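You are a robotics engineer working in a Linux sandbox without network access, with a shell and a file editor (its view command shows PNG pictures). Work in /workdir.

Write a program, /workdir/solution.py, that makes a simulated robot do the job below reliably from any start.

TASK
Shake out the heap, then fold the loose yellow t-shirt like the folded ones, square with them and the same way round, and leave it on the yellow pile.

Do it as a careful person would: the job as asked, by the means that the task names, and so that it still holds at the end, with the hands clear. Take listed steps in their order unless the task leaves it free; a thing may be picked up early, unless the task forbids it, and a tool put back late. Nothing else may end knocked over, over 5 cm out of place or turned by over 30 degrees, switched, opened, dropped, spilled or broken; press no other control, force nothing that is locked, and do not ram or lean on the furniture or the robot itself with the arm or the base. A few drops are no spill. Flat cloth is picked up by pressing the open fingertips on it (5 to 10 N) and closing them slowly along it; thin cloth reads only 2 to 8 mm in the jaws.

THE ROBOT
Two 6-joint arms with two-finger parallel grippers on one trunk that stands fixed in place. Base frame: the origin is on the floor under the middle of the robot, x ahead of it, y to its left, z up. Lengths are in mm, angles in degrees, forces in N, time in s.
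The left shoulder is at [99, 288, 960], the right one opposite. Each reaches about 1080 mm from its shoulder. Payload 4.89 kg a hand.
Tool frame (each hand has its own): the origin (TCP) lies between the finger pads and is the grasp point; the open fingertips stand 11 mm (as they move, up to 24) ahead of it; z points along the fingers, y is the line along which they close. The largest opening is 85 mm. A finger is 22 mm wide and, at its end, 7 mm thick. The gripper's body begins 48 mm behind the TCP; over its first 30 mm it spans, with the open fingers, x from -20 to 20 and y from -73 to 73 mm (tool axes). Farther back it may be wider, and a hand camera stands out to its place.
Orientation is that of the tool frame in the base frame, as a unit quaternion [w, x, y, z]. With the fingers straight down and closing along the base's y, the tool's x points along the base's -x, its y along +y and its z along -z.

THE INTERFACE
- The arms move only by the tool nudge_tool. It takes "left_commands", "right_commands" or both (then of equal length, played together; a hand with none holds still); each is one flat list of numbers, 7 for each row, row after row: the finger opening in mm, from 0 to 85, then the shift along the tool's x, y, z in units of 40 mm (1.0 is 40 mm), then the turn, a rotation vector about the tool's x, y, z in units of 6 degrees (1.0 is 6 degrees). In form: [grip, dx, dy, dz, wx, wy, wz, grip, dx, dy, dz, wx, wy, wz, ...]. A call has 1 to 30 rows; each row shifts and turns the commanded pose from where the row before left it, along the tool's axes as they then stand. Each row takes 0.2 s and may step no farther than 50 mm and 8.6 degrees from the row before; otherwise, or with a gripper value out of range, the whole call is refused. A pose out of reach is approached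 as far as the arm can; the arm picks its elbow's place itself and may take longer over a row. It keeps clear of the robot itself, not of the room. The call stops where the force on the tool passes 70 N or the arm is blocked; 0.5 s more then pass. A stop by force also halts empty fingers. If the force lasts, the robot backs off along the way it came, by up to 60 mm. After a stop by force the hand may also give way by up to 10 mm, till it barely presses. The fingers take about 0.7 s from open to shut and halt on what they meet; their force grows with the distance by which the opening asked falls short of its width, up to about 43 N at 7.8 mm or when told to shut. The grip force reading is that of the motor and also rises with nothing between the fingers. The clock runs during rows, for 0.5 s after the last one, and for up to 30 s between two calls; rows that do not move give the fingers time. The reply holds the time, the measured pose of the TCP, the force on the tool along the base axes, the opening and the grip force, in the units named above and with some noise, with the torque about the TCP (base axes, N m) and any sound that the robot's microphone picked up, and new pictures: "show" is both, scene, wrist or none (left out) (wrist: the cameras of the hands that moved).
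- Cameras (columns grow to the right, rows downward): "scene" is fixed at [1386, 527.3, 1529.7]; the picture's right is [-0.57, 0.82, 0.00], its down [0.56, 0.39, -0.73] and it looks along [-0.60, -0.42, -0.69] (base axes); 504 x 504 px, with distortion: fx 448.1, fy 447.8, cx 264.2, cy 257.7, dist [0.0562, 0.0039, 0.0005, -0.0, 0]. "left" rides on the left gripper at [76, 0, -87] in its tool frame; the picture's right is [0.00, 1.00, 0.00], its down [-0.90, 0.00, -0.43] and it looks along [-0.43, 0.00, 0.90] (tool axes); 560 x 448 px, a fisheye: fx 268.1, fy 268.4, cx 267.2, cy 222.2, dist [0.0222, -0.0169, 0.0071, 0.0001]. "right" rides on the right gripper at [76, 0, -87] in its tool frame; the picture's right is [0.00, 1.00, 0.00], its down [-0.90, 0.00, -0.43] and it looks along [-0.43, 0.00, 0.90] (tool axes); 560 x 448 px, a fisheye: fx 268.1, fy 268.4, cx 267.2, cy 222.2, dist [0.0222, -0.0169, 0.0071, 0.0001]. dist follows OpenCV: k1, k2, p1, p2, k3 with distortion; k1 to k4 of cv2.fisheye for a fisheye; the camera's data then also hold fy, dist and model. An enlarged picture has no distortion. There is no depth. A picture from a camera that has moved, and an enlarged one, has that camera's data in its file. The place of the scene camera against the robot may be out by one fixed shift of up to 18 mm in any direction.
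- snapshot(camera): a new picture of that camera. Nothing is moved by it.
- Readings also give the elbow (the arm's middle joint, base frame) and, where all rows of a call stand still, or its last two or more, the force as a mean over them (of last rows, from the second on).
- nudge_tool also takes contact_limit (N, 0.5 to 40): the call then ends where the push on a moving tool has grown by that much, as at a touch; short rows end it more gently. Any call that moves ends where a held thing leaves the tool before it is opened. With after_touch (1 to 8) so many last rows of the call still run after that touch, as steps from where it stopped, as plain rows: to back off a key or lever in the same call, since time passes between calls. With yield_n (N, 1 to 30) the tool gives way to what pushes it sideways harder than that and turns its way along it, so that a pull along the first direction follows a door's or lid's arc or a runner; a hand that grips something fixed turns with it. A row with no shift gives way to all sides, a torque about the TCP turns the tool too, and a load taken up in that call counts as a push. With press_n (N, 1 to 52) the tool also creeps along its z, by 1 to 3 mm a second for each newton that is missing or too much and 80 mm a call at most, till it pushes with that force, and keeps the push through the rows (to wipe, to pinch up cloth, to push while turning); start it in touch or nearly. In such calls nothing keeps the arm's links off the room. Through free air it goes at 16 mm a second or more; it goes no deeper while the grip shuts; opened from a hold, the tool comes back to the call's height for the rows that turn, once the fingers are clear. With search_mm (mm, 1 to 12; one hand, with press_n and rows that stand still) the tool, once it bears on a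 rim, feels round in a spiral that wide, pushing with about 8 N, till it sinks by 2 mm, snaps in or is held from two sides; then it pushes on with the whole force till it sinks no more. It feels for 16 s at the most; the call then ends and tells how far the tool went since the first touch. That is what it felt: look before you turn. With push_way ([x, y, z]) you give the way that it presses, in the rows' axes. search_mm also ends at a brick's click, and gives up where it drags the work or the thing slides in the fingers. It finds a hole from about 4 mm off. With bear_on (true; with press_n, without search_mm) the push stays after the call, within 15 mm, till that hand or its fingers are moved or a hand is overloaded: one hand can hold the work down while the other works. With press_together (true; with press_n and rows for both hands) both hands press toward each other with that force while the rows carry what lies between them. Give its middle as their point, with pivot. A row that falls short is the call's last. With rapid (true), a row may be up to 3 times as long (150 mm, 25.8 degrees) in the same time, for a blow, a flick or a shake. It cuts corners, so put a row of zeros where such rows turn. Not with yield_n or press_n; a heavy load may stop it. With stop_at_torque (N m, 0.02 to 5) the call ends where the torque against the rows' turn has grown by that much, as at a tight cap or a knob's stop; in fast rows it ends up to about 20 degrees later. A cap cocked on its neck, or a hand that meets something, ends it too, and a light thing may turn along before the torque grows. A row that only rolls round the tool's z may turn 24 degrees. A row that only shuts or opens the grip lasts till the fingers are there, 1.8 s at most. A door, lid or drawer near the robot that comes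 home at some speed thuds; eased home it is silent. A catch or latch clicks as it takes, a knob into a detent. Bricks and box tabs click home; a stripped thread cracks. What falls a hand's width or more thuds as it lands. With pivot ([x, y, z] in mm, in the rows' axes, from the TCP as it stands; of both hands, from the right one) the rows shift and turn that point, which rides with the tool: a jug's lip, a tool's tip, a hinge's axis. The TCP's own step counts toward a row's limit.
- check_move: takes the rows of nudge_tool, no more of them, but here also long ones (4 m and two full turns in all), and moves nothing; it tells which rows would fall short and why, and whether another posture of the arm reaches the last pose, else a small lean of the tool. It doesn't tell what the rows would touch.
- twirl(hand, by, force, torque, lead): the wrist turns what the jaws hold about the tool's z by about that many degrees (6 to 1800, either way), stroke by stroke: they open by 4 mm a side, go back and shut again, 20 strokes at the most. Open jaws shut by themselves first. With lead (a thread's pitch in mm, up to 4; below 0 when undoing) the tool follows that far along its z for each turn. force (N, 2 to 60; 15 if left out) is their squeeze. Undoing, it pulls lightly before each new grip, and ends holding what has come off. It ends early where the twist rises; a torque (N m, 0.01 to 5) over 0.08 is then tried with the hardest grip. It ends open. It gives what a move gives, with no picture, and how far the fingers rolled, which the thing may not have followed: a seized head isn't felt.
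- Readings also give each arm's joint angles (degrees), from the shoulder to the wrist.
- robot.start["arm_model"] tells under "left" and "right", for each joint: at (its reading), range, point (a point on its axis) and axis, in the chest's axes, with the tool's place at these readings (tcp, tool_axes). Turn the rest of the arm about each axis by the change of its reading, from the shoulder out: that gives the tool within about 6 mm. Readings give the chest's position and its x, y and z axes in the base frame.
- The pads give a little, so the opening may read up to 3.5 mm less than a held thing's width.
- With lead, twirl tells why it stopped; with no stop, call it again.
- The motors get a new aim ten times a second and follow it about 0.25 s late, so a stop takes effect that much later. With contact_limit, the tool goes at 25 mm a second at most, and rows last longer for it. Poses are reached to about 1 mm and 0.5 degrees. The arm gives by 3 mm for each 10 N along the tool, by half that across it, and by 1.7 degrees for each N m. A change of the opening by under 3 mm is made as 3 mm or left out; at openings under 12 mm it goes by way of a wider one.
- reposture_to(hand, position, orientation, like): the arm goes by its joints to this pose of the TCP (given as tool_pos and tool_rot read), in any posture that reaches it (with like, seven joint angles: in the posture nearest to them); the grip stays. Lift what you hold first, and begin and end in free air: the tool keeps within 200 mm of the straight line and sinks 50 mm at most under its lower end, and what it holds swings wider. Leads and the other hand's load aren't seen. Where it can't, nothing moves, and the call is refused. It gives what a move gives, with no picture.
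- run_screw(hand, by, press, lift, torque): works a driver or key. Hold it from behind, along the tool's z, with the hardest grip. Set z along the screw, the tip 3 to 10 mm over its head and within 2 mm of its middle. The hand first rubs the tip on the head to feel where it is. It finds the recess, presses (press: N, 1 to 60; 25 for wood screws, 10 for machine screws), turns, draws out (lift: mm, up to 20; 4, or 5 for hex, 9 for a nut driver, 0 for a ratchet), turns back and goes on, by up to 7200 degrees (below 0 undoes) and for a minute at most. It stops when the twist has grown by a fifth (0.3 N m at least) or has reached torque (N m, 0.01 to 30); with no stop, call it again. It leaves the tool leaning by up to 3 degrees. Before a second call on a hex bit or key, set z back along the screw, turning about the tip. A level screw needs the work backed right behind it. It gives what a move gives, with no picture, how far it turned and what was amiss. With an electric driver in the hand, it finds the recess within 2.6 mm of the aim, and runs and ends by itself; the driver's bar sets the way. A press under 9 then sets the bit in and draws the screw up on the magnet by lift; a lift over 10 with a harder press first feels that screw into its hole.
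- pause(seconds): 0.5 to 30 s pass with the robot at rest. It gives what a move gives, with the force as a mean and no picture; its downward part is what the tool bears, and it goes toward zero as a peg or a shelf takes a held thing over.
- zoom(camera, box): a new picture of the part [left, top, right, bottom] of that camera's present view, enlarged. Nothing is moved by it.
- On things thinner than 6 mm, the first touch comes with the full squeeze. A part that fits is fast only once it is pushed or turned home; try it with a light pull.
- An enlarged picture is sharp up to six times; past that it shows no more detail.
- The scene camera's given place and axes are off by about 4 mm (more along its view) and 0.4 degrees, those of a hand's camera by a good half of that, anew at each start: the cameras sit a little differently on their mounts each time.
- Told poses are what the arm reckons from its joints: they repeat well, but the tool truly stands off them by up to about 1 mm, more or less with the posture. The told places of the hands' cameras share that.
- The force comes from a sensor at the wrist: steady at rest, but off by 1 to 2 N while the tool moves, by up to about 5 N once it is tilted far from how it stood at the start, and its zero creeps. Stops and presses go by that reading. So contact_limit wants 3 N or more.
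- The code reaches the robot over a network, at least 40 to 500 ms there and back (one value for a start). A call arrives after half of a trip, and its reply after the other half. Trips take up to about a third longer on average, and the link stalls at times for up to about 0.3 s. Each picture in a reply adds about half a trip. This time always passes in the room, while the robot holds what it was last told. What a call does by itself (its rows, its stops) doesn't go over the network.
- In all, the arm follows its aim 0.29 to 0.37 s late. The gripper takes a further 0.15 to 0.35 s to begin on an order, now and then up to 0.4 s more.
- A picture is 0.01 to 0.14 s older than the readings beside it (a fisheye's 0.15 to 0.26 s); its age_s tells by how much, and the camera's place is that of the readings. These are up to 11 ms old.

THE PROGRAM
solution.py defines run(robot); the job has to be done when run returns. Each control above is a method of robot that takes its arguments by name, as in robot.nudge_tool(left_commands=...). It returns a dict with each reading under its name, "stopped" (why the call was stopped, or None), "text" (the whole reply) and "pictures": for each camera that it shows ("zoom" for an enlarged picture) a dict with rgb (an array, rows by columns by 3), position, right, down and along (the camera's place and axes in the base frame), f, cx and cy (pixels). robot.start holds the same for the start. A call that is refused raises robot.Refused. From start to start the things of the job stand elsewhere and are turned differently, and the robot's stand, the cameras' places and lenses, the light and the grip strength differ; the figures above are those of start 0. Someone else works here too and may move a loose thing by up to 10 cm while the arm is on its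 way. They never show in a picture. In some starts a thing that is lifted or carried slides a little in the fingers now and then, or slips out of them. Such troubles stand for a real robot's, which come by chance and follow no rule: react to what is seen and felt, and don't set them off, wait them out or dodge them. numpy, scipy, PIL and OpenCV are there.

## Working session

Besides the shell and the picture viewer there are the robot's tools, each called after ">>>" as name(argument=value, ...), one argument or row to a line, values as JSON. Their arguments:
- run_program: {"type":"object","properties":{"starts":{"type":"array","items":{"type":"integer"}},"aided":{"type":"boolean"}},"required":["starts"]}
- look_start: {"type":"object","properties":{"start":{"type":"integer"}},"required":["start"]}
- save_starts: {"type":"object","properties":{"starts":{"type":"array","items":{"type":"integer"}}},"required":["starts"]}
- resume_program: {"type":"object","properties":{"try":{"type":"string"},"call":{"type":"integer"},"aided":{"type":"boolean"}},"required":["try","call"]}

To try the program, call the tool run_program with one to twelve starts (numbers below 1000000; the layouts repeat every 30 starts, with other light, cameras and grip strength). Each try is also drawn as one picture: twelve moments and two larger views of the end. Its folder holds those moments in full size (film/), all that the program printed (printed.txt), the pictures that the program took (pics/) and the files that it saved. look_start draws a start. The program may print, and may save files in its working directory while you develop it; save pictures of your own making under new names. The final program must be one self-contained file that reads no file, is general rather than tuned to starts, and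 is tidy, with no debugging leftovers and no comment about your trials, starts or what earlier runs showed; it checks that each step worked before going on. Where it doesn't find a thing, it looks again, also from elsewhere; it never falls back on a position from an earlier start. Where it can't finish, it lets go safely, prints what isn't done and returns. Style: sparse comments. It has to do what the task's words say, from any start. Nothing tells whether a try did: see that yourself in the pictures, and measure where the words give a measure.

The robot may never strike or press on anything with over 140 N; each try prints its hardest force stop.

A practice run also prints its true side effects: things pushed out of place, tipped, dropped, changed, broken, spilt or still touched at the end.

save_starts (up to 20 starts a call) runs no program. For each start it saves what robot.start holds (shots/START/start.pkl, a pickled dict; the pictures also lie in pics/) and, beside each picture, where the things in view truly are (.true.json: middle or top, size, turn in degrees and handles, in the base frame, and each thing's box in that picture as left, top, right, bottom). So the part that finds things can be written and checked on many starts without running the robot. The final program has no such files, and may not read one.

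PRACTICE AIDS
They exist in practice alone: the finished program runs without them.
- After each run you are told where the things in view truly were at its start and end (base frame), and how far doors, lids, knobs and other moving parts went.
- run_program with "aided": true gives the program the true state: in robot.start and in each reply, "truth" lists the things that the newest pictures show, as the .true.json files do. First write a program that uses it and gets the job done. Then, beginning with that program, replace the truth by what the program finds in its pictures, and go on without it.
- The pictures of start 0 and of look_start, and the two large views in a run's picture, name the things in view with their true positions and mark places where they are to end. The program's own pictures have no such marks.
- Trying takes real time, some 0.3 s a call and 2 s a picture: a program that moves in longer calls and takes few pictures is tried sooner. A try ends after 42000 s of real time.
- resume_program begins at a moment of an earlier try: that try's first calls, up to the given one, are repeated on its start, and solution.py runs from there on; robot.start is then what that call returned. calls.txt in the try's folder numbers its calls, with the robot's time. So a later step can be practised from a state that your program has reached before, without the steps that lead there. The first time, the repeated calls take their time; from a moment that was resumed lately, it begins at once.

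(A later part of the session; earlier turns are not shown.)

```bash
cd /workdir; cat dev/mock.py; cat dev/dry.py; cat dev/rows.py dev/ortho.py dev/util.py; ls runs | tail -15; ls runs/011_start0; ls view | tail
```

```text
"""Crude single-layer cloth + kinematic robot, to catch bugs and reach errors."""
import sys, os, pickle, time, importlib.util
import numpy as np, cv2, scipy.sparse as sp
from scipy.spatial.transform import Rotation as Rot
sys.path.insert(0,'/workdir/dev')
import core as C
HALF=np.array([(170,0),(170,290),(215,270),(262,370),(170,420),(70,450),(0,430)],float)
try:
    from shape import HALF
except ImportError: pass
OUT=np.vstack([HALF,HALF[::-1]*[-1,1]])
class Cloth:
    def __init__(s,h=20.):
        U,V=np.meshgrid(np.arange(-15,16)*h,np.arange(0,28)*h,indexing='ij')
        o=OUT.astype(np.float32)
        d=np.array([[cv2.pointPolygonTest(o,(float(u),float(v)),True) for u,v in zip(a,b)] for a,b in zip(U,V)])
        ins=d>-h*.55
        P=np.stack([U,V],-1)
        dense=np.vstack([np.linspace(a,b,60) for a,b in zip(OUT,np.roll(OUT,-1,0))])
        for i,j in zip(*np.nonzero(ins&(d<h*.45))): P[i,j]=dense[np.argmin(np.linalg.norm(dense-P[i,j],axis=1))]
        idx=-np.ones(U.shape,int); idx[ins]=np.arange(ins.sum()); s.uv=P[ins]
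        for c in OUT: s.uv[np.argmin(np.linalg.norm(s.uv-c,axis=1))]=c
        E=[];W=[]
        pad=np.pad(idx,2,constant_values=-1)
        for (a,b),w in (((1,0),1),((0,1),1),((1,1),.3),((1,-1),.3),((2,0),.004),((0,2),.004)):
            o2=pad[2+a:2+a+idx.shape[0],2+b:2+b+idx.shape[1]]; m=(idx>=0)&(o2>=0)
            E+=list(zip(idx[m],o2[m])); W+=[w]*m.sum()
        E=np.array(E); s.W=np.array(W)*4e5; n=len(s.uv)
        s.D=sp.csr_matrix((np.r_[np.ones(len(E)),-np.ones(len(E))],(np.r_[np.arange(len(E)),np.arange(len(E))],E.T.ravel())),shape=(len(E),n))
        s.L0=np.linalg.norm(s.D@s.uv,axis=1); s.DtW=(s.D.T@sp.diags(s.W)).tocsr(); s.K=(s.DtW@s.D).toarray()
        T=[]
        for i in range(idx.shape[0]-1):
            for j in range(idx.shape[1]-1):
                q=[k for k in (idx[i,j],idx[i+1,j],idx[i+1,j+1],idx[i,j+1]) if k>=0]
                if len(q)>=3: T.append(q[:3])
                if len(q)==4: T.append([q[0],q[2],q[3]])
        s.T=np.array(T); s.x=np.c_[s.uv,np.zeros(n)]; s.v=np.zeros((n,3)); s.pins={}; s.dt=0.01; s.factor(); s.lam=np.zeros((n,3)); s.rise=np.zeros(n)
    def factor(s):
        A=s.K+np.eye(len(s.x))/s.dt**2
        for ids,_ in s.pins.values(): A[ids,ids]+=1e7
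        s.Ai=np.linalg.inv(A).astype(np.float64)
    def step(s,tools,floor):
        dt=s.dt; y=s.x+dt*s.v*0.97+[0,0,-9810*dt*dt]; x=y+s.lam; zf=floor(s.x)
        for it in range(4):
            d=s.D@x; d*=(s.L0/np.sqrt((d*d).sum(1)+1e-9))[:,None]
            b=(y+s.lam)/dt**2+s.DtW@d
            for h,(ids,loc) in s.pins.items():
                p,R=tools[h]; b[ids]+=1e7*(p+loc@R.T)
            x=s.Ai@b
            nz=np.maximum(0,s.lam[:,2]+(zf-x[:,2])); t=s.lam[:,:2]-(x-s.x)[:,:2]
            t*=np.minimum(1,0.6*nz/(np.linalg.norm(t,axis=1)+1e-9))[:,None]
            new=np.c_[t,nz]; x=x+(new-s.lam); s.lam=new
        s.v=(x-s.x)/dt; s.x=x
        s.rise=np.maximum(s.rise*0.999,0); s.rise+=dt*(x[:,2]>zf+15)
def seg_dist(a,b,c,d):
    t=np.linspace(0,1,12)[:,None]
    return np.linalg.norm((a+t*(b-a))[:,None]-(c+t*(d-c))[None],axis=2).min()
class Robot:
    class Refused(Exception): pass
    def __init__(s,start,seed):
        s.rng=np.random.default_rng(seed)
        st=pickle.load(open(f'/workdir/shots/{start}/start.pkl','rb')); s.cams=st['pictures']
        import json
        T=[t for c in ('scene','right') for t in json.load(open(f'/workdir/shots/{start}/pics/000_{c}.true.json'))['things']]
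        t=T[0]; s.pile=(np.array(t['top'][:2])+112*C.heading(t['yaw']),t['yaw']+90)
        s.tools={h:(np.array(st[h+'_tool_pos']),C.DOWN.copy()) for h in C.HANDS}; s.g={h:85. for h in C.HANDS}; s.t=0; s.calls=0
        s.c=Cloth(); c=s.c; k=s.rng.integers(len(c.x)); c.x=c.x-c.x[k]+[800,340,1300]+s.rng.normal(0,1,c.x.shape)
        c.pins={'x':(np.array([k]),np.zeros((1,3)))}; c.factor()
        for z in np.r_[np.full(150,1300),np.linspace(1300,780,200)]: c.step({'x':(np.array([800,340,z]),np.eye(3))},s.floor)
        c.pins={}; c.factor()
        for i in range(60): c.step({},s.floor)
        if os.environ.get('FLAT'):
            x0,y0,ang,face=map(float,os.environ['FLAT'].split(',')); a=C.heading(ang)
            c.x=np.c_[np.array([x0,y0])+c.uv[:,1:]*a-face*c.uv[:,:1]*C.across(a),np.full(len(c.x),742.)]; c.v*=0; c.lam*=0
        s.start=s.reply(None,['scene','left','right']); s.film=[]
    def floor(s,x):
        on=(x[:,0]>597)&(x[:,0]<1400)&(x[:,1]>-580)&(x[:,1]<620)&(x[:,2]>715)
        d=x[:,:2]-s.pile[0]; a=C.heading(s.pile[1])
        pl=(abs(d@a)<115)&(abs(d@C.across(a))<95)&(x[:,2]>770)
        return np.where(pl,790,np.where(on,742,2.))
    def cam(s,name):
        c=dict(s.cams[name])
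        if name!='scene':
            p,R=s.tools[name]; c.update(position=p+R@[76,0,-87],right=R@[0,1,0],down=R@[-.902,0,-.431],along=R@[-.431,0,.902])
        return c
    def draw(s,c,shape):
        im=np.full(shape+(3,),(120,115,110),np.uint8)
        def poly(P,col,n=1):
            P=np.array(P,float)
            if n>1: P=np.vstack([np.linspace(a,b,n) for a,b in zip(P,np.roll(P,-1,0))])
            if n==1 and ((P-c['position'])@c['along']).min()<15: return
            if n>1: P=P[(P-c['position'])@c['along']>15]
            if len(P)>2: cv2.fillPoly(im,[np.clip(C.project(c,P)*16,-1e6,1e6).astype(np.int32)],col,cv2.LINE_8,4)
        poly([(597,-580,740),(1400,-580,740),(1400,620,740),(597,620,740)],(165,125,95),30)
        m,a=s.pile[0],C.heading(s.pile[1]); b=C.across(a)
        def rect(l,w,z): return [(*(m+i*l*a+j*w*b),z) for i,j in ((1,1),(1,-1),(-1,-1),(-1,1))]
        poly(rect(130,110,746),(130,130,135),8)
        for z in (750,765,778): poly([(*(m+(v-325)*a+u*b),z) for v,u in [(211,-90),(211,90),(412,94),(429,62),(440,53),(428,28),(424,0),(428,-28),(440,-53),(429,-62),(412,-94)]],(225,190,45),8)
        for r,o,col in ((42,(0,0),(115,95,85)),(30,(8,-8),(240,235,235))): poly([(*(m+o[0]*a+o[1]*b+r*C.heading(t)),788) for t in range(0,360,20)],col)
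        cl=s.c; P=cl.x[cl.T]; N=np.cross(P[:,1]-P[:,0],P[:,2]-P[:,0]); N/=np.linalg.norm(N,axis=1,keepdims=True)+1e-9
        mid=P.mean(1); uv=cl.uv[cl.T].mean(1); fr=((c['position']-mid)*N).sum(1)>0; pr=np.linalg.norm(uv-[0,312],axis=1)
        for k in np.argsort(np.round(mid[:,2]/6)*100+cl.rise[cl.T].mean(1)):
            col=(240,235,235) if fr[k] and pr[k]<28 else (115,95,85) if fr[k] and pr[k]<42 else (225,190,45)
            poly(P[k],tuple(float(v)*(0.75+0.25*abs(N[k,2])) for v in col))
        return cv2.GaussianBlur(im,(3,3),0)
    def reply(s,stopped,cams=()):
        r=dict(stopped=stopped,text='',time=round(s.t,1),pictures={})
        for h,(p,R) in s.tools.items():
            x,y,z,w=Rot.from_matrix(R).as_quat(); held=h in s.c.pins
            r.update({h+'_tool_pos':p.round(1).tolist(),h+'_tool_rot':[w,x,y,z],h+'_ft_force':[0,0,0.],h+'_finger_gap':max(s.g[h],5. if held else 0),h+'_grip_force':28.})
        for n in cams:
            c=s.cam(n); c['rgb']=s.draw(c,s.cams[n]['rgb'].shape[:2]); r['pictures'][n]=c
        x=s.c.x; near=lambda u:x[np.argmin(np.linalg.norm(s.c.uv-u,axis=1))].round().tolist(); su=HALF[np.argmax(HALF[:,0])]
        r['truth']=[dict(name='yellow t-shirt',own_corners=[near(HALF[0]*[-1,1]),near(HALF[0]),near(su),near(su*[-1,1])],neck=near(HALF[-1]),lies_open=0,top_z=x[:,2].max().round(),centre=x.mean(0).tolist())]
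        return r
    def snapshot(s,camera): s.t+=.4; return s.reply(None,[camera])
    def zoom(s,camera,box):
        s.t+=.4; c=s.cam(camera); l,t,r,b=box
        u=(np.array([l,r,l,r,l,r,(l+r)/2,(l+r)/2])-c['cx'])/c['f']; v=(np.array([t,t,b,b,(t+b)/2,(t+b)/2,t,b])-c['cy'])/c['f']
        if camera!='scene': q=np.hypot(u,v); u,v=u*np.tan(q)/q,v*np.tan(q)/q
        f=(560 if camera!='scene' else 504)/max(np.ptp(u),np.ptp(v))
        z={k:c[k] for k in('position','right','down','along')}; z.update(f=f,cx=-u.min()*f,cy=-v.min()*f)
        z['rgb']=s.draw(z,(int(np.ptp(v)*f),int(np.ptp(u)*f))); o=s.reply(None); o['pictures']={'zoom':z}; return o
    def pause(s,seconds):
        for i in range(int(seconds*100)): s.c.step(s.tools,s.floor)
        s.t+=seconds; return s.reply(None)
    def warn(s,*a): print('WARN t=%.1f'%s.t,*a)
    def nudge_tool(s,left_commands=None,right_commands=None,show=None,rapid=False,contact_limit=None,press_n=None,**kw):
        cmd={h:np.reshape(c,(-1,7)) for h,c in (('left',left_commands),('right',right_commands)) if c is not None}
        n=len(list(cmd.values())[0]); assert 1<=n<=30 and all(len(c)==n for c in cmd.values()); k=3 if rapid else 1; s.calls+=1
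        assert not(rapid and press_n)
        for c in cmd.values():
            assert np.linalg.norm(c[:,1:4],axis=1).max()*40<=50*k and np.linalg.norm(c[:,4:],axis=1).max()*6<=8.6*k and c[:,0].min()>=0 and c[:,0].max()<=85,c
        stop=None; said=set(); s.__dict__.setdefault('trace',[]).append((round(s.t,1),[{h:(p.copy(),R.copy()) for h,(p,R) in s.tools.items()}]))
        def warn(key,*a):
            if key not in said: said.add(key); s.warn(key,*a)
        for i in range(n):
            old=dict(s.tools)
            for h,c in cmd.items():
                p,R=old[h]; g=c[i,0]; tipz=(p+C.tip_length(s.g[h])*R[:,2])
                if g<15 and s.g[h]>=15: s.wide=getattr(s,'wide',{}); 
                if g>=s.g[h] and g>15: s.__dict__.setdefault('wide',{})[h]=g
                if g<10 and s.g[h]>=10:
                    loc=(s.c.x-p)@R; w=s.wide.get(h,85)
                    m=np.nonzero((abs(loc[:,0])<16)&(abs(loc[:,1])<w/2+8)&(loc[:,2]<36)&(loc[:,2]>-30))[0]
                    if len(m):
                        l=loc[m]; l[:,2]=np.minimum(l[:,2],20)-np.maximum(0,15-abs(l[:,1]))*.5; l[:,1]*=.3; s.c.pins[h]=(m,l); s.c.factor()
                if g>15 and h in s.c.pins: del s.c.pins[h]; s.c.factor()
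                s.g[h]=g
            for j in range(20):
                for h,c in cmd.items():
                    p,R=old[h]; f=(j+1)/20; s.tools[h]=(p+R@c[i,1:4]*40*f,R@cv2.Rodrigues(np.radians(c[i,4:]*6*f))[0])
                if s.c.pins or abs(s.c.v).max()>8: s.c.step(s.tools,s.floor)
            s.t+=.2; L={}; s.trace[-1][1].append({h:(p.copy(),R.copy()) for h,(p,R) in s.tools.items()})
            for h,(p,R) in s.tools.items():
                lean=C.unit(R[:2,2])*np.degrees(np.arccos(np.clip(-R[2,2],-1,1))); rest=C.frame(C.pose((0,0),0,0,lean)).T@R
                q=C.pose(p,p[2],-C.azimuth(rest[:2,0]),lean); d,j6,line=C.arm_shape(h,q); cam=p+R@[76,0,-87]; L[h]=q
                if d>812 or d<200: warn('reach '+h,round(d),q.round())
                if abs(j6)>165: warn('j6 '+h,round(j6),q.round())
                e=C.unit((line[3]-C.ARM_BASE[h])[:2])
                if abs(R[:2,2]@C.across(e))>.93: warn('singular '+h,q.round())
                if cam[2]<775 and cam[0]>570: warn('camera low '+h,q.round())
                tip=p+C.tip_length(s.g[h])*R[:,2]; fl=s.floor(np.array([[*tip[:2],800.]]))[0]-2
                if contact_limit and h in cmd and tip[2]<fl: s.tools[h]=(p+[0,0,fl-tip[2]],R); stop='stopped: the force on the tool changed by as much as was asked'
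                elif tip[2]<fl-5: warn('below surface '+h,tip.round())
            if contact_limit and len(s.c.pins)==2:
                (a,_),(b,_)=s.c.pins.values()
                if np.linalg.norm(s.c.x[a].mean(0)-s.c.x[b].mean(0))>np.linalg.norm(s.c.uv[a].mean(0)-s.c.uv[b].mean(0)): stop='stopped: the force on the tool changed by as much as was asked'
            gap=C.arms_gap(L)
            if gap<10: warn('arms close',round(gap),s.tools['left'][0].round(),s.tools['right'][0].round())
            if stop: break
        for j in range(80):
            if s.c.pins or abs(s.c.v).max()>8: s.c.step(s.tools,s.floor)
        s.t+=.9
        top=dict(position=np.array([300,150,1900.]),right=np.array([0,-1,0.]),down=C.unit([-1,0,-.4]),along=C.unit([.4,0,-1]),f=260,cx=140,cy=110)
        im=s.draw(top,(200,280))
        for h,(p,R) in s.tools.items(): cv2.line(im,*[tuple(C.project(top,v).astype(int)) for v in (p,p-200*R[:,2])],(255,0,0) if h=='left' else (0,0,255),2)
        s.film.append((s.t,im[...,::-1]))
        return s.reply(stop,{'both':['scene',*cmd],'scene':['scene'],'wrist':list(cmd)}.get(show,()))
if __name__=='__main__':
    from mont import mont
    start,seed=int(sys.argv[1]),int(sys.argv[2]); d=f'/workdir/mockrun/{seed}'; os.system(f'rm -rf {d}; mkdir -p {d}'); os.chdir(d)
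    spec=importlib.util.spec_from_file_location('sol','/workdir/solution.py'); m=importlib.util.module_from_spec(spec); spec.loader.exec_module(m)
    r=Robot(start,seed); t=time.time()
    try: m.run(r)
    finally:
        pickle.dump(r.trace,open('trace.pkl','wb')); print('sim %.0f s, %d calls, real %.0f'%(r.t,r.calls,time.time()-t)); mont([f for _,f in r.film],'film.png',7,230,['%.0f'%t for t,_ in r.film])


# ---------------------------------------------------------------- the job

TABLE, PILE_TOP = 740.0, 788.0
SIDE = {"left": 1, "right": -1}
LOOK = pose((800, 200), 1160)
ASIDE = pose((700, 520), 1100)
HEM, SLEEVE = np.array([0, 165.0]), np.array([321, 254.0])
CREASE = 114.0
VARIANTS = {63374510: {'hem': 0, 'shake': 1, 'half': 65, 'stack': 'u'}, 54543352: {'hem': 1, 'shake': 1, 'half': 'v', 'stack': 'v'}, 64193776: {'hem': 0, 'shake': 0, 'half': 35, 'stack': 'v'}, 63713759: {'hem': 1, 'shake': 0, 'half': 65, 'stack': 'u'}, 62424897: {'hem': 0, 'shake': 1, 'half': 'v', 'stack': 'u'}, 57643621: {'hem': 1, 'shake': 1, 'half': 35, 'stack': 'u'}, 62464352: {'hem': 0, 'shake': 0, 'half': 65, 'stack': 'v'}, 59863549: {'hem': 1, 'shake': 0, 'half': 'v', 'stack': 'u'}, 59823753: {'hem': 0, 'shake': 1, 'half': 65, 'stack': 'v'}, 59863868: {'hem': 1, 'shake': 1, 'half': 65, 'stack': 'u'}, 47732939: {'hem': 0, 'shake': 0, 'half': 35, 'stack': 'u'}, 55293378: {'hem': 1, 'shake': 0, 'half': 65, 'stack': 'v'}}


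def mirrored(local, side):
    return np.asarray(local, float) * [1, side]


def snap(mask, xy, out, reach):
    """The outermost point of the outline near xy."""
    d = outline(mask) - xy
    d = d[np.linalg.norm(d, axis=1) < reach]
    return xy + d[np.argmax(d @ out - 0.2 * np.abs(d @ across(out)))] if len(d) else None


def sharp_tips(mask):
    edge = outline(mask)
    k = disc(45).astype(np.float32)
    fill = cv2.filter2D(mask.astype(np.float32), -1, k / k.sum())[tuple(cell(edge).astype(int).T)]
    found = []
    for p in edge[np.argsort(fill)]:
        if len(found) < 8 and all(norm(p - q) > 70 for q in found):
            found.append(p)
    return found


def width_at(fit, along):
    """Where the cloth ends on either side, across the fitted pattern."""
    pts = fit.local(GRID[fit.mask])
    pts = pts[np.abs(pts[:, 0] - along) < 8, 1]
    return (pts.min(), pts.max()) if len(pts) else (0.0, 0.0)


def arc(n):
    """Advance (0 to 1) and height (in half advances) of a point that turns a flap over without pulling at it."""
    t = np.linspace(0, 1, n + 1)[1:]
    return zip((t + (1 - np.cos(np.pi * t)) / 2) / 2, (1 - np.abs(2 * t - 1) + np.sin(np.pi * t)) / 2)
< truncated lines 234-341 >
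... np.clip(A.at[h][YAW] - wrap(azimuth(line) - 90) + angle, -105, 105) for h in HANDS}
        way = heading(angle)

        def held(middle, z, span):
            return {h: tips_at(h, middle + SIDE[h] * span / 2 * across(way), z, yaw[h]) for h in HANDS}

        span = norm(line)
        middle, high = np.array([670.0, right_end[1] + span / 2 - 15]), TABLE + drop + (100 if shake else 25)
        A.go({h: A.at[h] + 30 * UP for h in HANDS}, held(middle, high, span - 25))
        if not self.holding(HANDS):
            return None
        A.go({**held(middle, high, span + give), "step": 5}, contact_limit=4)
        span = norm(tips(A.at["left"]) - tips(A.at["right"])) - 10
        log("span", norm(line), span)
        keys = [held(middle, high, span)]
        if shake:
            keys += [{**held(middle, high + dz, span), "step": 149} for dz in (-110, 0, -110, 0, 0)]
        last = np.asarray(right_end) + span / 2 * across(way)
        end = held(last, TABLE + 8, span)
        A.go(*keys, held(last - (drop + 20) * way, TABLE + drop + 15, span))
        self.scene("hang")
        return [held(last - 35 * way, TABLE + 35, span), end, *self.let_go(end, 36 if sweep else 45, 30 * way if sweep else None)]

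    def hem_place(self):
        """Where the right end of the hem is to lie: as far off as both hands reach, and clear of the pile."""
        axes = np.array([heading(170), heading(260)])
        for y in range(0, 120, 10):
            end = np.array([60 + np.sqrt(1022**2 - (420 + y) ** 2), y])
            shirt = np.abs(self.pile.local(end + (SHIRT.pts - (17, 148)) @ axes) - (325, 0))
            if not np.any((shirt[:, 0] < 150) & (shirt[:, 1] < 130)):
                break
        return end

    def spread(self):
        keys, blind, hems = [], 0, 0
        for turn in range(7):
            mask = self.look("spread", *keys, pile=turn == 0)
            fit = best_fit(SHIRT, mask)
            known = fit.score > 370
            hem = known and min(fit.shows(mirrored(HEM, s), 90, 26) for s in (1, -1)) > 0.5
            neck = known and fit.shows((424, 0), 90, 16) > 0.5
            log("fit", fit.origin, fit.angle, fit.score, fit.filled, fit.outside, "hem", [round(fit.shows(mirrored(HEM, s), 90, 26), 2) for s in (1, -1)], "neck", fit.shows((424, 0), 90))
            if hem and abs(wrap(fit.angle - 170)) < 25 and (fit.filled > 0.85 and neck or hems > 1):
                return fit
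            grips = None
            if known:
                corners = [snap(mask, fit.at(mirrored(HEM, s)), unit(fit.at(mirrored(HEM, s)) - fit.at((165, 0))), 45) for s in (1, -1)]
                if hem and all(c is not None for c in corners):
                    if self.v["hem"]:
                        grips = self.pair([(c + np.array([18, -16 * s]) @ fit.axes, fit.axes[0]) for c, s in zip(corners, (1, -1))], opening=48)
                    else:
                        grips = self.tip_pair(mask, corners)
                    how = dict(drop=420, give=25, right_end=self.hem_place() - 18 * self.v["hem"] * heading(-10), angle=-10, shake=self.v["shake"], sweep=self.v["hem"])
                    hems += grips is not None
                if grips is None:
                    grips = self.tip_pair(mask, [snap(mask, fit.at(mirrored(SLEEVE, s)), s * fit.axes[1], 90) for s in (1, -1)])
                    how = dict(drop=320, give=70, right_end=(965, 0), angle=0)
            if grips is None and blind < 2:
                edge = cv2.convexHull(outline(mask).astype(np.float32))[:, 0]
                far = np.linalg.norm(edge[:, None] - edge[None], axis=2)
                if far.max() > 400 and turn:
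                    grips = self.tip_pair(mask, edge[list(np.unravel_index(far.argmax(), far.shape))])
                    how = dict(drop=300, give=90, right_end=(945, 0), angle=0)
                    blind += 1
            if grips is None:
                blind = 0
                for xy, out in (tip_grasp(mask, p) for p in sharp_tips(mask)):
                    q = pinch_pose("left", xy, TABLE, across(out))
                    if q is not None:
                        grips = {"left": q}
                        break
            log("step", list(grips), how if len(grips) > 1 else "trail")
            keys = None
            if self.pinch(grips):
                keys = self.shake_and_lay(**how) if len(grips) > 1 else self.trail("left")
            if keys is None:
                full = [h for h in grips if self.holding([h])]
                low = self.arms.at[list(grips)[0]][Z] < TABLE + 60
                keys = self.trail(full[0]) if full and not low else self.let_go({h: self.arms.at[h] for h in grips})
        raise Trouble("the shirt would not lie flat")

    # ------------------------------------------------------------ folding

    def fold_side(self, fit, side):
        """Turns one side over onto the back, by the hem's corner and the sleeve."""
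        A, mask = self.arms, fit.mask
        outward = side * fit.axes[1]
        corner = snap(mask, fit.at(mirrored(HEM, side)), unit(outward - fit.axes[0]), 50)
        xy, out = tip_grasp(mask, corner)
        lefts = [pinch_pose("left", xy + on * fit.axes[0], TABLE, across(out), most_tilt=36, strict=strict) for on in (0, 15, 30, 50) for strict in (1, 0.2)]
        xy, out = tip_grasp(mask, snap(mask, fit.at(mirrored(SLEEVE, side)), outward, 110))
        spots = [(xy, across(out))] + [(fit.at(mirrored(p, side)), heading(fit.angle + 35 * side)) for p in np.linspace((328, 212), (372, 140), 6)]
        rights = (pinch_pose("right", xy, TABLE, closing, least_tilt=tilt) for xy, closing in spots if mask[tuple(cell(xy).astype(int))] for tilt in (20, 32))
        options = ({"left": p, "right": q} for q in rights for p in lefts if p is not None and q is not None)
        grips = next((g for g in options if min(arms_gap(g), arms_gap({h: q + 70 * UP for h, q in g.items()})) > 18), None)
        if grips is None:
            raise Trouble("a side is out of reach")
        if not self.pinch(grips):
            log("EMPTY")
        rows = [{} for _ in range(10)]
        for h, q in grips.items():
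            start = tips(q)[:2]
            half = side * fit.local(start)[1] - CREASE
            for row, (on, up) in zip(rows, arc(10)):
                row[h] = tips_at(h, start - 2 * half * on * outward, TABLE + 4 + 10 * on + half * up, q[YAW], q[4:6])
        return [{h: A.at[h] + 5 * UP for h in HANDS}, *rows, *self.let_go(rows[-1])]

    def shoulders(self, fit, along, style, lean=0):
        """Poses for both hands side by side at the edges of the folded cloth, and the way in which it points."""
        low, high = width_at(fit, along - 15)
        middle, half = (low + high) / 2, max((high - low) / 2 - 22, 72)
        way = wrap(fit.angle, 180)
        grips = {}
        for h in HANDS:
            xy = fit.at((along, middle)) + SIDE[h] * half * across(heading(way))
            if style == "v":
                grips[h] = tips_at(h, xy, TABLE, way - 90 * SIDE[h], -6 * SIDE[h] * across(heading(way)), 48)
            elif lean:
                yaw = way - 6 * SIDE[h]
                grips[h] = tips_at(h, xy, TABLE, yaw, lean * heading(yaw), 60)
            else:
                grips[h] = tips_at(h, xy, TABLE, way, -4 * SIDE[h] * across(heading(way)), 60)
        return grips

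    def fold_half(self, fit):
        """Draws the strip nearer by its shoulders and turns them over onto the hem."""
        A, style = self.arms, self.v["half"]
        along = {"v": 402, 65: 385, 35: 390}[style]
        grips = self.shoulders(fit, along, style, 0 if style == "v" else style)
        press = {"push_way": (frame(grips["left"]).T @ [0, 0, -1]).round(3).tolist()} if style == 65 else {}
        if not self.pinch(grips, **press):
            log("EMPTY")
        way = -fit.axes[0]
        drag = max(fit.at((205, 0))[0] - 650, 0)
        half = {"v": 168, 65: 177, 35: 169}[style]
        yaw = {h: q[YAW] if style == "v" else azimuth(way) for h, q in grips.items()}
        inward = {h: -4 * SIDE[h] * across(way) for h in HANDS}

        def held(on, z):
            return {h: tips_at(h, tips(q)[:2] + on * way, z, yaw[h], inward[h]) for h, q in grips.items()}

        rows = [held(2 * half * on - drag, TABLE + 20 + half * up) for on, up in arc(14)]
        A.go({h: A.at[h] + 10 * UP for h in HANDS}, held(-drag, TABLE + 22), *rows)
        self.scene("half")
        return self.let_go(rows[-1], 36, 60 * way) if style == "v" else self.let_go(rows[-1], 50)

    def stack(self, fit):
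        """Carries the folded shirt by its collar end and draws it onto the pile."""
        A, style = self.arms, self.v["stack"]
        along = 380 if style == "u" else 392
        grips = self.shoulders(fit, along, style)
        if not self.pinch(grips):
            log("EMPTY")
        way = self.pile.axes[0]
        turn = wrap(self.pile.angle - fit.angle)
        drop = along - 211

        def held(back, z):
            return {h: tips_at(h, self.pile.at(fit.local(tips(q)[:2]) - (back, 0)), z, q[YAW] + turn, -4 * SIDE[h] * across(way)) for h, q in grips.items()}

        lifted = {h: tips_at(h, tips(q)[:2] - 0.7 * drop * fit.axes[0], PILE_TOP + drop + 20, q[YAW], q[4:6]) for h, q in grips.items()}
        A.go({h: A.at[h] + 15 * UP for h in HANDS}, lifted, held(drop + 10, PILE_TOP + drop + 15))
        self.scene("carry")
        end = held(0, PILE_TOP + 12)
        return [held(25, PILE_TOP + 45), held(0, PILE_TOP + 38), end, *self.let_go(end, 44)]

    def run(self):
        log("variant", self.v)
        fit = self.spread()
        for side in (1, -1):
            mask = self.look("side", *self.fold_side(fit, side))
            fit = best_fit(SHIRT if side > 0 else STRIP, mask, fit.angle + np.arange(-16, 17, 4))
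            log("fit", fit.origin, fit.angle, fit.score, fit.filled, fit.outside, [np.round(width_at(fit, a)).tolist() for a in (20, 100, 200, 300, 380)])
        mask = self.look("half", *self.fold_half(fit), pile=True)
        fit = best_fit(FOLDED, mask, fit.angle + 180 + np.arange(-16, 17, 4))
        log("fit", fit.at((325, 0)), fit.angle, fit.score, fit.filled, fit.outside)
        self.arms.go(*self.stack(fit), {"left": pose((700, 200), 1050), "right": self.over_pile()})
        self.find_pile("end")
        self.scene("end")



def run(robot):
    J=Job(robot); A=J.arms
    A.go({"left":pose((750,450),1050),"right":pose((750,-300),1050)})
    rng=np.random.default_rng(0); out=[]
    while len(out)<260:
        g={}
        for h in HANDS:
            xy=(rng.uniform(600,1040),rng.uniform(-50,450))
            q=pinch_pose(h,xy,TABLE,heading(rng.uniform(0,180)),least_tilt=rng.choice([0,0,20]))
            if q is None: break
            g[h]=within_reach(h,q+rng.choice([0,70,140])*UP)
        if len(g)<2 or not -25<arms_gap(g)<70 or g["left"][1]<g["right"][1]-120: continue
        cmd={}
        for h in HANDS:
            p,R=A.at[h][:3],frame(A.at[h]); flat=[]
            for q in ([g[h],g[h]] if h=="left" else [A.at[h],g[h]]):
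                flat+=[60,*(R.T@(q[:3]-p)/40),*(turn_between(R,frame(q))/6)]; p,R=q[:3],frame(q)
            cmd[h+"_commands"]=[float(v) for v in flat]
        out.append((g,robot.check_move(**cmd)["text"]))
        log(round(arms_gap(g)),out[-1][1].replace("\n"," | ")[:200])
    pickle.dump(out,open("pairs.pkl","wb"))
# rows.py OUT RUN MM box tagpattern starts... : one row per start
import sys, glob, re
sys.path.insert(0,'/workdir/dev')
from util import *
from ortho import ortho
out,run,mm,box,pat=sys.argv[1:6]; box=tuple(int(v) for v in box.split(','))
rows=[]
for s in sys.argv[6:]:
    fs=[f for f in sorted(glob.glob(f'/workdir/runs/{run}_start{s}/k*.pkl')) if re.search(r'_(%s)\.pkl'%pat,f)]
    ims=[]
    for f in fs:
        im=ortho(load_k(f),box,mm=float(mm),grid=False)[0]
        cv2.putText(im,'s%s %s'%(s,f.split('/')[-1][:-4]),(2,12),0,0.4,(0,0,0),3);cv2.putText(im,'s%s %s'%(s,f.split('/')[-1][:-4]),(2,12),0,0.4,(255,255,255),1)
        ims.append(im)
    if ims: rows.append(np.hstack(ims))
W=max(r.shape[1] for r in rows)
cv2.imwrite(out,np.vstack([np.pad(r,((0,2),(0,W-r.shape[1]),(0,0))) for r in rows]))
import sys, glob, re
sys.path.insert(0,'/workdir/dev')
from util import *
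S=sol()
def ortho(d, box=(600,1100,-120,560), z=744, mm=1.0, marks=True, grid=True):
    x0,x1,y0,y1=box
    xs=np.arange(x1,x0,-mm); ys=np.arange(y1,y0,-mm)
    G=np.stack(np.meshgrid(xs,ys,indexing='ij'),-1)
    px=S.project(d['cam'],np.dstack([G,np.full(G.shape[:2],z)])).astype(np.float32)
    im=cv2.remap(d['cam']['rgb'],px[...,0],px[...,1],cv2.INTER_CUBIC)[...,::-1].copy()
    P=lambda p:(int(round((y1-p[1])/mm)),int(round((x1-p[0])/mm)))
    if grid:
        for x in range(int(np.ceil(x0/100))*100,x1+1,100):
            for y in range(int(np.ceil(y0/100))*100,y1+1,100):
                cv2.drawMarker(im,P((x,y)),(255,0,0),cv2.MARKER_CROSS,7,1)
            cv2.putText(im,str(x),(2,P((x,0))[1]+4),0,0.35,(255,0,0),1)
        for y in range(int(np.ceil(y0/100))*100,y1+1,100):
            cv2.putText(im,str(y),(P((0,y))[0]-10,im.shape[0]-4),0,0.35,(255,0,0),1)
    t=d.get('shirt')
    if marks and t:
        for i,c in enumerate(t['own_corners']):
            cv2.circle(im,P(c),3,(0,0,255),-1); cv2.putText(im,str(i),(P(c)[0]+4,P(c)[1]),0,0.45,(0,0,255),1)
        cv2.circle(im,P(t['neck']),3,(255,0,255),-1)
    return im,P
if __name__=='__main__':
    files=[]
    for p in sys.argv[5:]:
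        files+=sorted(glob.glob(p),key=lambda s:[int(x) for x in re.findall(r'\d+',s)])
    box=tuple(int(v) for v in sys.argv[4].split(','))
    ims=[ortho(load_k(f),box,mm=float(sys.argv[3]))[0] for f in files]
    mont(ims,sys.argv[1],int(sys.argv[2]),None,[re.sub(r'runs/\d+_start','s',f)[:-4] for f in files])
import sys, json, glob, pickle, importlib.util, numpy as np, cv2
sys.path.insert(0,'/workdir/dev')
from mont import mont
def sol(p='/workdir/solution.py'):
    spec=importlib.util.spec_from_file_location('sol',p); m=importlib.util.module_from_spec(spec); spec.loader.exec_module(m); return m
def load_png(p):
    c={k:(np.array(v) if isinstance(v,list) else v) for k,v in json.load(open(p[:-4]+'.json')).items()}
    c['rgb']=np.ascontiguousarray(cv2.imread(p)[...,::-1]); return c
def load_k(p):
    d=pickle.load(open(p,'rb'))
    for c in d['pictures'].values(): c['rgb']=cv2.imdecode(c['rgb'],1)
    d['cam']=list(d['pictures'].values())[0]
    d['shirt']=([t for t in d.get('truth') or [] if t['name']=='yellow t-shirt'] or [None])[0]
    return d
def upright(im):
    return np.ascontiguousarray(im[::-1,::-1])
008_start2
009_start2
010_start2
011_start0
011_start1
011_start10
011_start12
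011_start2
011_start3
011_start4
011_start5
011_start6
011_start7
011_start8
011_start9
calls.txt
film
film.png
k01_pile.pkl
k02_spread.pkl
k03_spread.pkl
k04_hang_scene.pkl
k05_spread.pkl
k06_hang_scene.pkl
k07_spread.pkl
k08_spread.pkl
k09_hang_scene.pkl
k10_spread.pkl
log.txt
pics
printed.txt
solution.py
a.png
b.png
m1.png
m2.png
```

```bash
cd /workdir; python dev/rows.py view/a.png 011 3.6 560,1120,-160,560 'spread|side|half' 0 1 2 3 4 5; python dev/rows.py view/b.png 011 3.6 560,1120,-160,560 'spread|side|half' 6 7 8 9 10 12; python -c "
import cv2
for f in 'ab': print(cv2.imread(f'/workdir/view/{f}.png').shape)"
```

```text
(948, 1400, 3)
(948, 1800, 3)
```

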